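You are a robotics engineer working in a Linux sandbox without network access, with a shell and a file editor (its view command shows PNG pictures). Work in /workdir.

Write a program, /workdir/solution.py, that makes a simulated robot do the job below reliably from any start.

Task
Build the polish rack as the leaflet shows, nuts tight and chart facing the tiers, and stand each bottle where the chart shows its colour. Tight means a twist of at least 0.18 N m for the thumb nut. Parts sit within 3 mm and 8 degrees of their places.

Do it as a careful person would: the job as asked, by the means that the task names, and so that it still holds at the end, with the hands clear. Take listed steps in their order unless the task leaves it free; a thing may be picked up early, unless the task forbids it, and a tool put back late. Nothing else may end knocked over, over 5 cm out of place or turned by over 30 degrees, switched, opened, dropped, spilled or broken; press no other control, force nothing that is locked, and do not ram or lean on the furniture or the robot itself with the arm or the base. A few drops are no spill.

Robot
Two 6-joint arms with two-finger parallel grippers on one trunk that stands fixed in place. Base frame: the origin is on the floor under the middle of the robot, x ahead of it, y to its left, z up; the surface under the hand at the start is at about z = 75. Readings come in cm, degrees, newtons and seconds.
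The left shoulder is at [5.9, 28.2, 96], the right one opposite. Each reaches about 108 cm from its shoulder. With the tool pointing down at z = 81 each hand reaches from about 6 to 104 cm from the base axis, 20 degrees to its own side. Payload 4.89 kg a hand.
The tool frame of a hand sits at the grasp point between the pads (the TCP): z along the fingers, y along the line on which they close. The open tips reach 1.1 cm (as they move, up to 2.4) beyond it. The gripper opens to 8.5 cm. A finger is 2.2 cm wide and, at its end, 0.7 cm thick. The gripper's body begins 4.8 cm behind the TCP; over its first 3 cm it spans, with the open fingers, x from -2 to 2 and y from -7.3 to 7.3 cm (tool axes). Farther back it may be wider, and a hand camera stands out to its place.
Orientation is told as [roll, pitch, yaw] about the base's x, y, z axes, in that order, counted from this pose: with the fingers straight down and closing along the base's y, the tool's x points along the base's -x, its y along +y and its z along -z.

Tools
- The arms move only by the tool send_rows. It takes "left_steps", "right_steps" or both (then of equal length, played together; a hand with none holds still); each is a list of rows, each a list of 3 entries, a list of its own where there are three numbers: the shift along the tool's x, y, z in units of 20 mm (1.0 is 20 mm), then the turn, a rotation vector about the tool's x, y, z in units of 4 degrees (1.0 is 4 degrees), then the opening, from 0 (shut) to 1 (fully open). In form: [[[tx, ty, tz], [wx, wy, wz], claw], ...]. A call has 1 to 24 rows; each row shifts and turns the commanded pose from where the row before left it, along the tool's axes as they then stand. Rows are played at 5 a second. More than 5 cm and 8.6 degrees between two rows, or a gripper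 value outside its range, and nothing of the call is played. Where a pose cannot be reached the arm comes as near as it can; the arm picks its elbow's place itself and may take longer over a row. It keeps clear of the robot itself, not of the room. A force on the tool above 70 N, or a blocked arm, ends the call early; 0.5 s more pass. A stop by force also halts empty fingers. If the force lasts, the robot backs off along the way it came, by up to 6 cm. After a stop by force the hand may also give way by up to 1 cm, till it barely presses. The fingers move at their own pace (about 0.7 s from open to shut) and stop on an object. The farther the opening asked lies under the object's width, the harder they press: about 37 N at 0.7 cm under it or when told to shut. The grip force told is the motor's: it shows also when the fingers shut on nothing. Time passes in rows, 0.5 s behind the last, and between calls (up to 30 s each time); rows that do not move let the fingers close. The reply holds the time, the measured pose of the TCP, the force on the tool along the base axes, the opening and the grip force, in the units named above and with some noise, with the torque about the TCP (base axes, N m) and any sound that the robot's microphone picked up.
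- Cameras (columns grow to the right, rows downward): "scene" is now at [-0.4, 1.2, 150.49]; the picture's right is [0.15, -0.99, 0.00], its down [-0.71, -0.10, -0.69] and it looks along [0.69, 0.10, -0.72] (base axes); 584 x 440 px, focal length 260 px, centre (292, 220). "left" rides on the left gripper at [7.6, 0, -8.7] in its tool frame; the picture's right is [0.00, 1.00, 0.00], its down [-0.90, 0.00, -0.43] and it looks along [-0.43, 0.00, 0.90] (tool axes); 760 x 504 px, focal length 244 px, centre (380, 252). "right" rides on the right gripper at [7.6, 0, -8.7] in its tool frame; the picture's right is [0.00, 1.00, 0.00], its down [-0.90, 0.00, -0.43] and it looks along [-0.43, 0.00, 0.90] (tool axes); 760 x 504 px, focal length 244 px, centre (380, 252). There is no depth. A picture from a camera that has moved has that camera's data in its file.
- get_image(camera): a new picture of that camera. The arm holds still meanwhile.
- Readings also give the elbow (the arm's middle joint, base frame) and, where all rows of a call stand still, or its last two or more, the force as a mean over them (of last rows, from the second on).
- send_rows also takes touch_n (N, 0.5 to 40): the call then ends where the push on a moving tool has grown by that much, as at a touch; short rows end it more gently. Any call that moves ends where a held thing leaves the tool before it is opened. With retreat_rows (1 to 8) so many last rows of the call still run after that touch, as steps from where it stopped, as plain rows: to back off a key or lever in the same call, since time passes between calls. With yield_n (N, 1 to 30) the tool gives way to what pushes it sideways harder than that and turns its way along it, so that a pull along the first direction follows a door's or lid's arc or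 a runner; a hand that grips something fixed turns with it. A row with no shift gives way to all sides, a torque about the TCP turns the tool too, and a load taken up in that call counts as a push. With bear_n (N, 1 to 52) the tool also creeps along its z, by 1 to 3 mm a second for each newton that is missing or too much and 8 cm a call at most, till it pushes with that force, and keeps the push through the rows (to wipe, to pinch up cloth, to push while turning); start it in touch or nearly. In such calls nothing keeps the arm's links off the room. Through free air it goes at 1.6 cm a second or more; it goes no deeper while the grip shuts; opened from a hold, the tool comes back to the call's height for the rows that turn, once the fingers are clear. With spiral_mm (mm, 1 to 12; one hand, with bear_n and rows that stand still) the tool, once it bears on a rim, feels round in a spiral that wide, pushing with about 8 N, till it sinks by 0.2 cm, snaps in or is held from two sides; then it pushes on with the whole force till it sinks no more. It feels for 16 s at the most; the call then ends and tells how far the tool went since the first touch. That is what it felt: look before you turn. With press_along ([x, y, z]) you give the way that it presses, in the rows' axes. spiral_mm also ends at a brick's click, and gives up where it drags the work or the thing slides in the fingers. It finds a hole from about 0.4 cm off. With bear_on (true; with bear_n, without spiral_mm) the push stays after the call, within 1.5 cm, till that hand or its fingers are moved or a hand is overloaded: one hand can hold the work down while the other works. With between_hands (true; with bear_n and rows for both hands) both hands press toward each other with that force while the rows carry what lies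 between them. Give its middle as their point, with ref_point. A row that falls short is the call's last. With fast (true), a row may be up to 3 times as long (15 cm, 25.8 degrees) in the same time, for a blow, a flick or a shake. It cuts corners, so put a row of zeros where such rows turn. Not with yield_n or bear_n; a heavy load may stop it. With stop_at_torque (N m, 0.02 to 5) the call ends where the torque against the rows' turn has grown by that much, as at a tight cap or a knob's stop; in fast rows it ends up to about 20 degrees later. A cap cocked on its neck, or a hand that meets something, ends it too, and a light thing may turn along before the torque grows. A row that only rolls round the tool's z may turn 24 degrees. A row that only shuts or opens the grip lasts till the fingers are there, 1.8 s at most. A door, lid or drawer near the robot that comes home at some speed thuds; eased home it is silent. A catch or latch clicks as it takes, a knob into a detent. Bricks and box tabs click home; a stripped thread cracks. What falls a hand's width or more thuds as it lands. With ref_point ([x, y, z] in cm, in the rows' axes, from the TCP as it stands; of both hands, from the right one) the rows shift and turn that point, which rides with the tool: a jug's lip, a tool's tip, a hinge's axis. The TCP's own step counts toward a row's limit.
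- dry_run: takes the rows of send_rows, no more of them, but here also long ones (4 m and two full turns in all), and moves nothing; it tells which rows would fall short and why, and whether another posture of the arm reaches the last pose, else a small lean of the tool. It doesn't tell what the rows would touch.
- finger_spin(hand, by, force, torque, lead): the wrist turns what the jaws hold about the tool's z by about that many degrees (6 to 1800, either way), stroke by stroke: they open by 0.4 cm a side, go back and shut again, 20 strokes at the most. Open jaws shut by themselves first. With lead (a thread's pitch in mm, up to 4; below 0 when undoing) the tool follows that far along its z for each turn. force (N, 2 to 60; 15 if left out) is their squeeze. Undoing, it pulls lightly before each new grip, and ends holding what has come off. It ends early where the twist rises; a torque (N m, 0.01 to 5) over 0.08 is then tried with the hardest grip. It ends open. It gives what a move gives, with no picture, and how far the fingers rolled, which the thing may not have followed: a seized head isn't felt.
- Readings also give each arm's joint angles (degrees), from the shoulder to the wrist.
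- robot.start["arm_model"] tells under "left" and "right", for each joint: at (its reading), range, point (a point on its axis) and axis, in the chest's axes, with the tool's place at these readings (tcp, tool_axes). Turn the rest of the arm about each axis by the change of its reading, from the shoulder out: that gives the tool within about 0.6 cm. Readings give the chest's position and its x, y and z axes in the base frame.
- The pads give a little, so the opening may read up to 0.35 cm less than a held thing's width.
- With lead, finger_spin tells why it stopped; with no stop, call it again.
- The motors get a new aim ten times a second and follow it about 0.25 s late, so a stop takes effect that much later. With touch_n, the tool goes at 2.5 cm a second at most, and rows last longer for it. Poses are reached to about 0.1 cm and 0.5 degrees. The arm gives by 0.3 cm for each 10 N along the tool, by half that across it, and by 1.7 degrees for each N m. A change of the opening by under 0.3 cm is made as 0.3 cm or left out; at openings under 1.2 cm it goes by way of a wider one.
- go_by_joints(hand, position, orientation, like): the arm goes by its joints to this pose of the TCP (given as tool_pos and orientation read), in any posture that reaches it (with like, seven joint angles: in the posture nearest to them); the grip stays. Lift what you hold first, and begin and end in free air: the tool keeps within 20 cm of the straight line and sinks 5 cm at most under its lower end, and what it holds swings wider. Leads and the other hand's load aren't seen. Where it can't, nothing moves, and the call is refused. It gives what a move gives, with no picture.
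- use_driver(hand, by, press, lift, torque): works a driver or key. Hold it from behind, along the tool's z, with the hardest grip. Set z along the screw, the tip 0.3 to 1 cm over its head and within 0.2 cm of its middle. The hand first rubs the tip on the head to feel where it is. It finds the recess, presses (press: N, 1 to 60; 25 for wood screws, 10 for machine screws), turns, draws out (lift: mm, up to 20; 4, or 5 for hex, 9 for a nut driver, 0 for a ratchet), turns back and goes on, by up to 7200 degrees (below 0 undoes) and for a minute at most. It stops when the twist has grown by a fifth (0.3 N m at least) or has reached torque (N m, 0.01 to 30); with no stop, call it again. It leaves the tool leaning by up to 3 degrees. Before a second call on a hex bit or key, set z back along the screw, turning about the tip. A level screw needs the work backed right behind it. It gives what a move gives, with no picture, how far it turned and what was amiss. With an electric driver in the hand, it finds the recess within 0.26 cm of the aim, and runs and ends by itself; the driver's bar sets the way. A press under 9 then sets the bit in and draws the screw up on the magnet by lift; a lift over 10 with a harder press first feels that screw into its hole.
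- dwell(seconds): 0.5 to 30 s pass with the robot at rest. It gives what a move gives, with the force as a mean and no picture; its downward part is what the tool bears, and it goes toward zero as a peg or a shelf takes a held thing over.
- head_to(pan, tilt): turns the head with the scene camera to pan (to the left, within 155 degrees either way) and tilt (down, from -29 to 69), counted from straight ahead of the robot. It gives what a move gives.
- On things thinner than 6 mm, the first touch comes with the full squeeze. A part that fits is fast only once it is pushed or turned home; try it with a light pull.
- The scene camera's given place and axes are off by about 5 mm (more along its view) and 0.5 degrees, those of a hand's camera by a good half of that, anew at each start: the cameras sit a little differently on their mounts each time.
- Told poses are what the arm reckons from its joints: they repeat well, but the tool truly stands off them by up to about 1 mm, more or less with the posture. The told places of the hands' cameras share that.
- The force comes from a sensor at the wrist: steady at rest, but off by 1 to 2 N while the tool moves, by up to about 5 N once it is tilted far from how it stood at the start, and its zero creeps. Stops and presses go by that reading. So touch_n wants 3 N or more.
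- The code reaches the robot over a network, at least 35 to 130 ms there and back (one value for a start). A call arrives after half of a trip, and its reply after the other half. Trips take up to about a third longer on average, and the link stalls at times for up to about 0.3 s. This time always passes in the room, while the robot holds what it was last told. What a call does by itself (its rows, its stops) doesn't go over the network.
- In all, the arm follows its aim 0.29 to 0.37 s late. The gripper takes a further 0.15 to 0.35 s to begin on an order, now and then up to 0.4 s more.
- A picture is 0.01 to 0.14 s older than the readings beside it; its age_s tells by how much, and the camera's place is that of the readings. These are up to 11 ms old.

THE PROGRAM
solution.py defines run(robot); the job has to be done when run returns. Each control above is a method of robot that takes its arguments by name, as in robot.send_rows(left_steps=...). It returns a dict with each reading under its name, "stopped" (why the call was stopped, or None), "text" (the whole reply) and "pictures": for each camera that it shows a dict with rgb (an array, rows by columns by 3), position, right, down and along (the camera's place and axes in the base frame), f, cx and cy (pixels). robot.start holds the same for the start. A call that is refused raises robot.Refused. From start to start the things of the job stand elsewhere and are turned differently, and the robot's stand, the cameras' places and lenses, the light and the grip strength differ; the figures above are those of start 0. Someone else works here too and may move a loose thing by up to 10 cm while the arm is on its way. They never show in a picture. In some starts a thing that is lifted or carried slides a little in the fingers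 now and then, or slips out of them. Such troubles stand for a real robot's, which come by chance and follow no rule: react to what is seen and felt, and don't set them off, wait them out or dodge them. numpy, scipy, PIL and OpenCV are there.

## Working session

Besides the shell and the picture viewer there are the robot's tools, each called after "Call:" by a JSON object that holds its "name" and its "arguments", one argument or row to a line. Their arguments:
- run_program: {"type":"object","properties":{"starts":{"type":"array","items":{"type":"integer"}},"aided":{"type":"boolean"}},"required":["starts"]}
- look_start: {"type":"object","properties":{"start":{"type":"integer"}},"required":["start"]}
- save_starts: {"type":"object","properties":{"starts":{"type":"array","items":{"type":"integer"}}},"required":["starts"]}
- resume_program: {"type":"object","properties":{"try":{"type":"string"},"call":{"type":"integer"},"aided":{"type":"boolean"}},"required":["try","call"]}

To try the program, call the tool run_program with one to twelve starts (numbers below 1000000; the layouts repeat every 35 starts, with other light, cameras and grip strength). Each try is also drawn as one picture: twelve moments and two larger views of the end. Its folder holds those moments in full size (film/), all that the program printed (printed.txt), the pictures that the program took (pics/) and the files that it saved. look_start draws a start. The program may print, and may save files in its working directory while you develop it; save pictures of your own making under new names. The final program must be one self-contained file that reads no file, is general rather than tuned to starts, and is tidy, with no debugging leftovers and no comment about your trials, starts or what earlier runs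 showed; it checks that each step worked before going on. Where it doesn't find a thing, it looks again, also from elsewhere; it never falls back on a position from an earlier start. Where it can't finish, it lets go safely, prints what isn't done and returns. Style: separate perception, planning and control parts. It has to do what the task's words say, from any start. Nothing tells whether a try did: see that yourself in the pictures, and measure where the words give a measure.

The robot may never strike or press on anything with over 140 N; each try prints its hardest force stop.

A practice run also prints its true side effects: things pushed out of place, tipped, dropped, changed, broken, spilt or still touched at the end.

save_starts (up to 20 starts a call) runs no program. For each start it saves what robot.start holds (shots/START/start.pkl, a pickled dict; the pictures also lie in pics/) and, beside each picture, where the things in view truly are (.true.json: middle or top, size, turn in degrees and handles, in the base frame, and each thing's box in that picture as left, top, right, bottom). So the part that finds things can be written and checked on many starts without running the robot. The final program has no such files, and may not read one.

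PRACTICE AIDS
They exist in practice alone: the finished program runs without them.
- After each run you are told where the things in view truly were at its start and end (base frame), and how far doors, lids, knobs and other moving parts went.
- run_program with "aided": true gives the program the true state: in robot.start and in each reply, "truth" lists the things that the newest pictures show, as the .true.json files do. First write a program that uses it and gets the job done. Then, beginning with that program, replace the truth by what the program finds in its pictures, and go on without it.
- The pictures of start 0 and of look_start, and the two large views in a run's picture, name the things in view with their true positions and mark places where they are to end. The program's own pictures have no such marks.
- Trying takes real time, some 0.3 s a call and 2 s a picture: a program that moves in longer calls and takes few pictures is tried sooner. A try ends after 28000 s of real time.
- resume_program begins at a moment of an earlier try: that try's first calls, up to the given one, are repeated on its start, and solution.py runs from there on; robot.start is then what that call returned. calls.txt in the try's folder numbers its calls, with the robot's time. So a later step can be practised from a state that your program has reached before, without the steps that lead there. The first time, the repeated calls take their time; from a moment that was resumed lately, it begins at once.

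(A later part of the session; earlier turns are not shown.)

View /workdir/tmp/a.png

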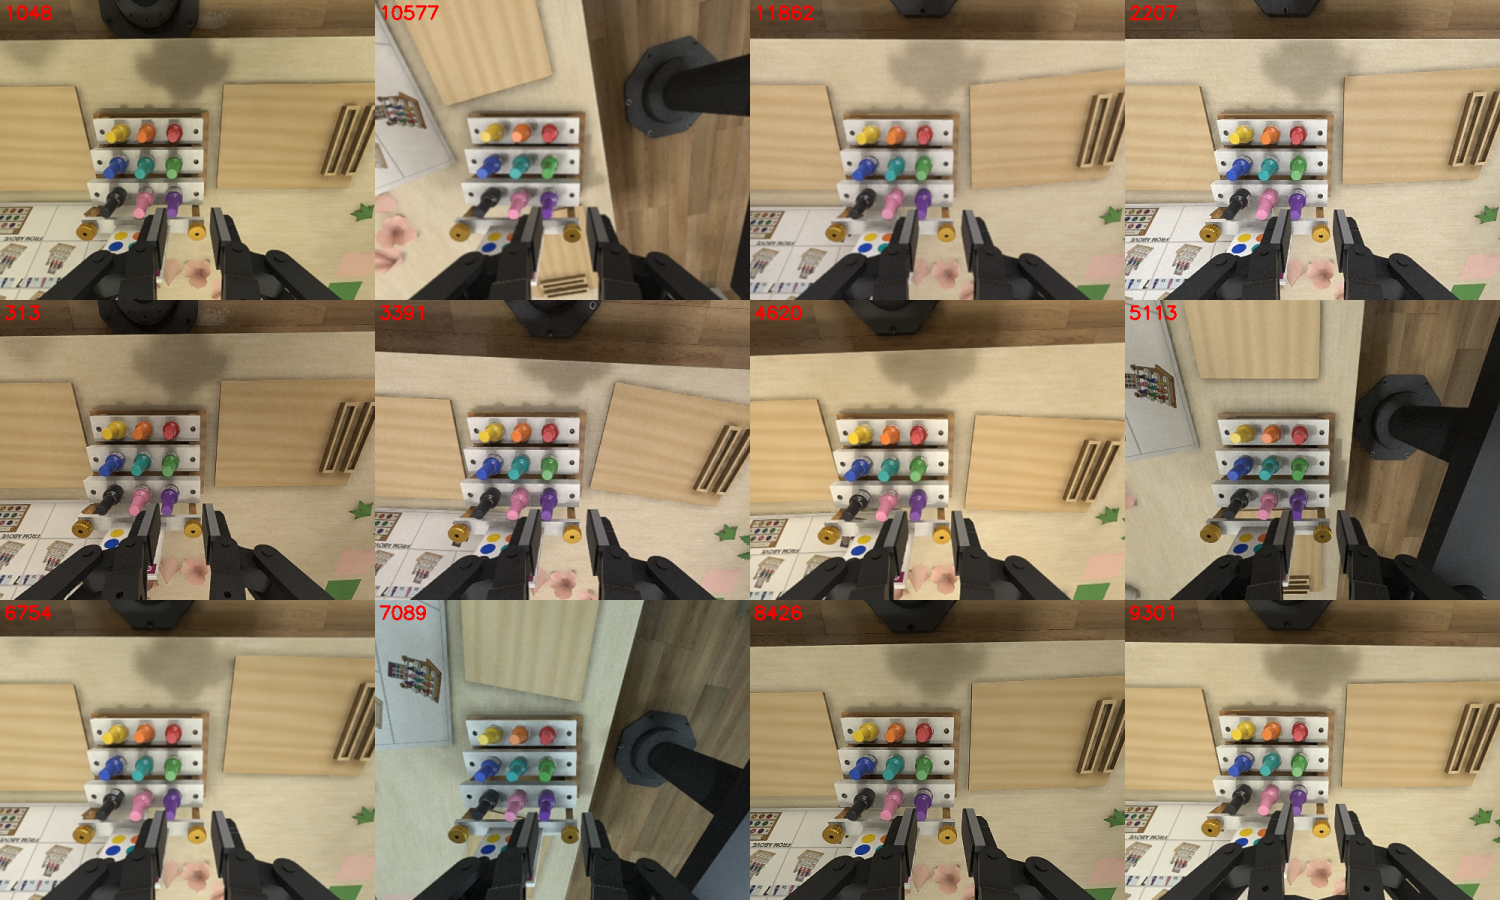

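```bash
cd /workdir && md5sum solution.py /tmp/solution_028.py && python3 -m py_compile solution.py && echo compiles && wc -l solution.py && echo "--- file access / truth / debug:" && grep -nE "open\(|imwrite|imread|np\.(load|save)|pickle|truth|\.save\(" solution.py; echo "--- imports:"; grep -nE "^(import|from) " solution.py
```

```text
b06489d3edc32d72c6e0f8ebf33e11f9  solution.py
b06489d3edc32d72c6e0f8ebf33e11f9  /tmp/solution_028.py
compiles
2712 solution.py
--- file access / truth / debug:
--- imports:
4:from close by, taken, measured in the fingers, set into its seat by touch and looked at again. What has been moved or
10:import contextlib
11:import functools
12:import itertools
13:from dataclasses import dataclass, replace
15:import cv2
16:import numpy as np
17:from scipy import ndimage
18:from scipy.linalg import block_diag
19:from scipy.optimize import least_squares, linear_sum_assignment
20:from scipy.spatial import cKDTree
21:from scipy.spatial.transform import Rotation
```

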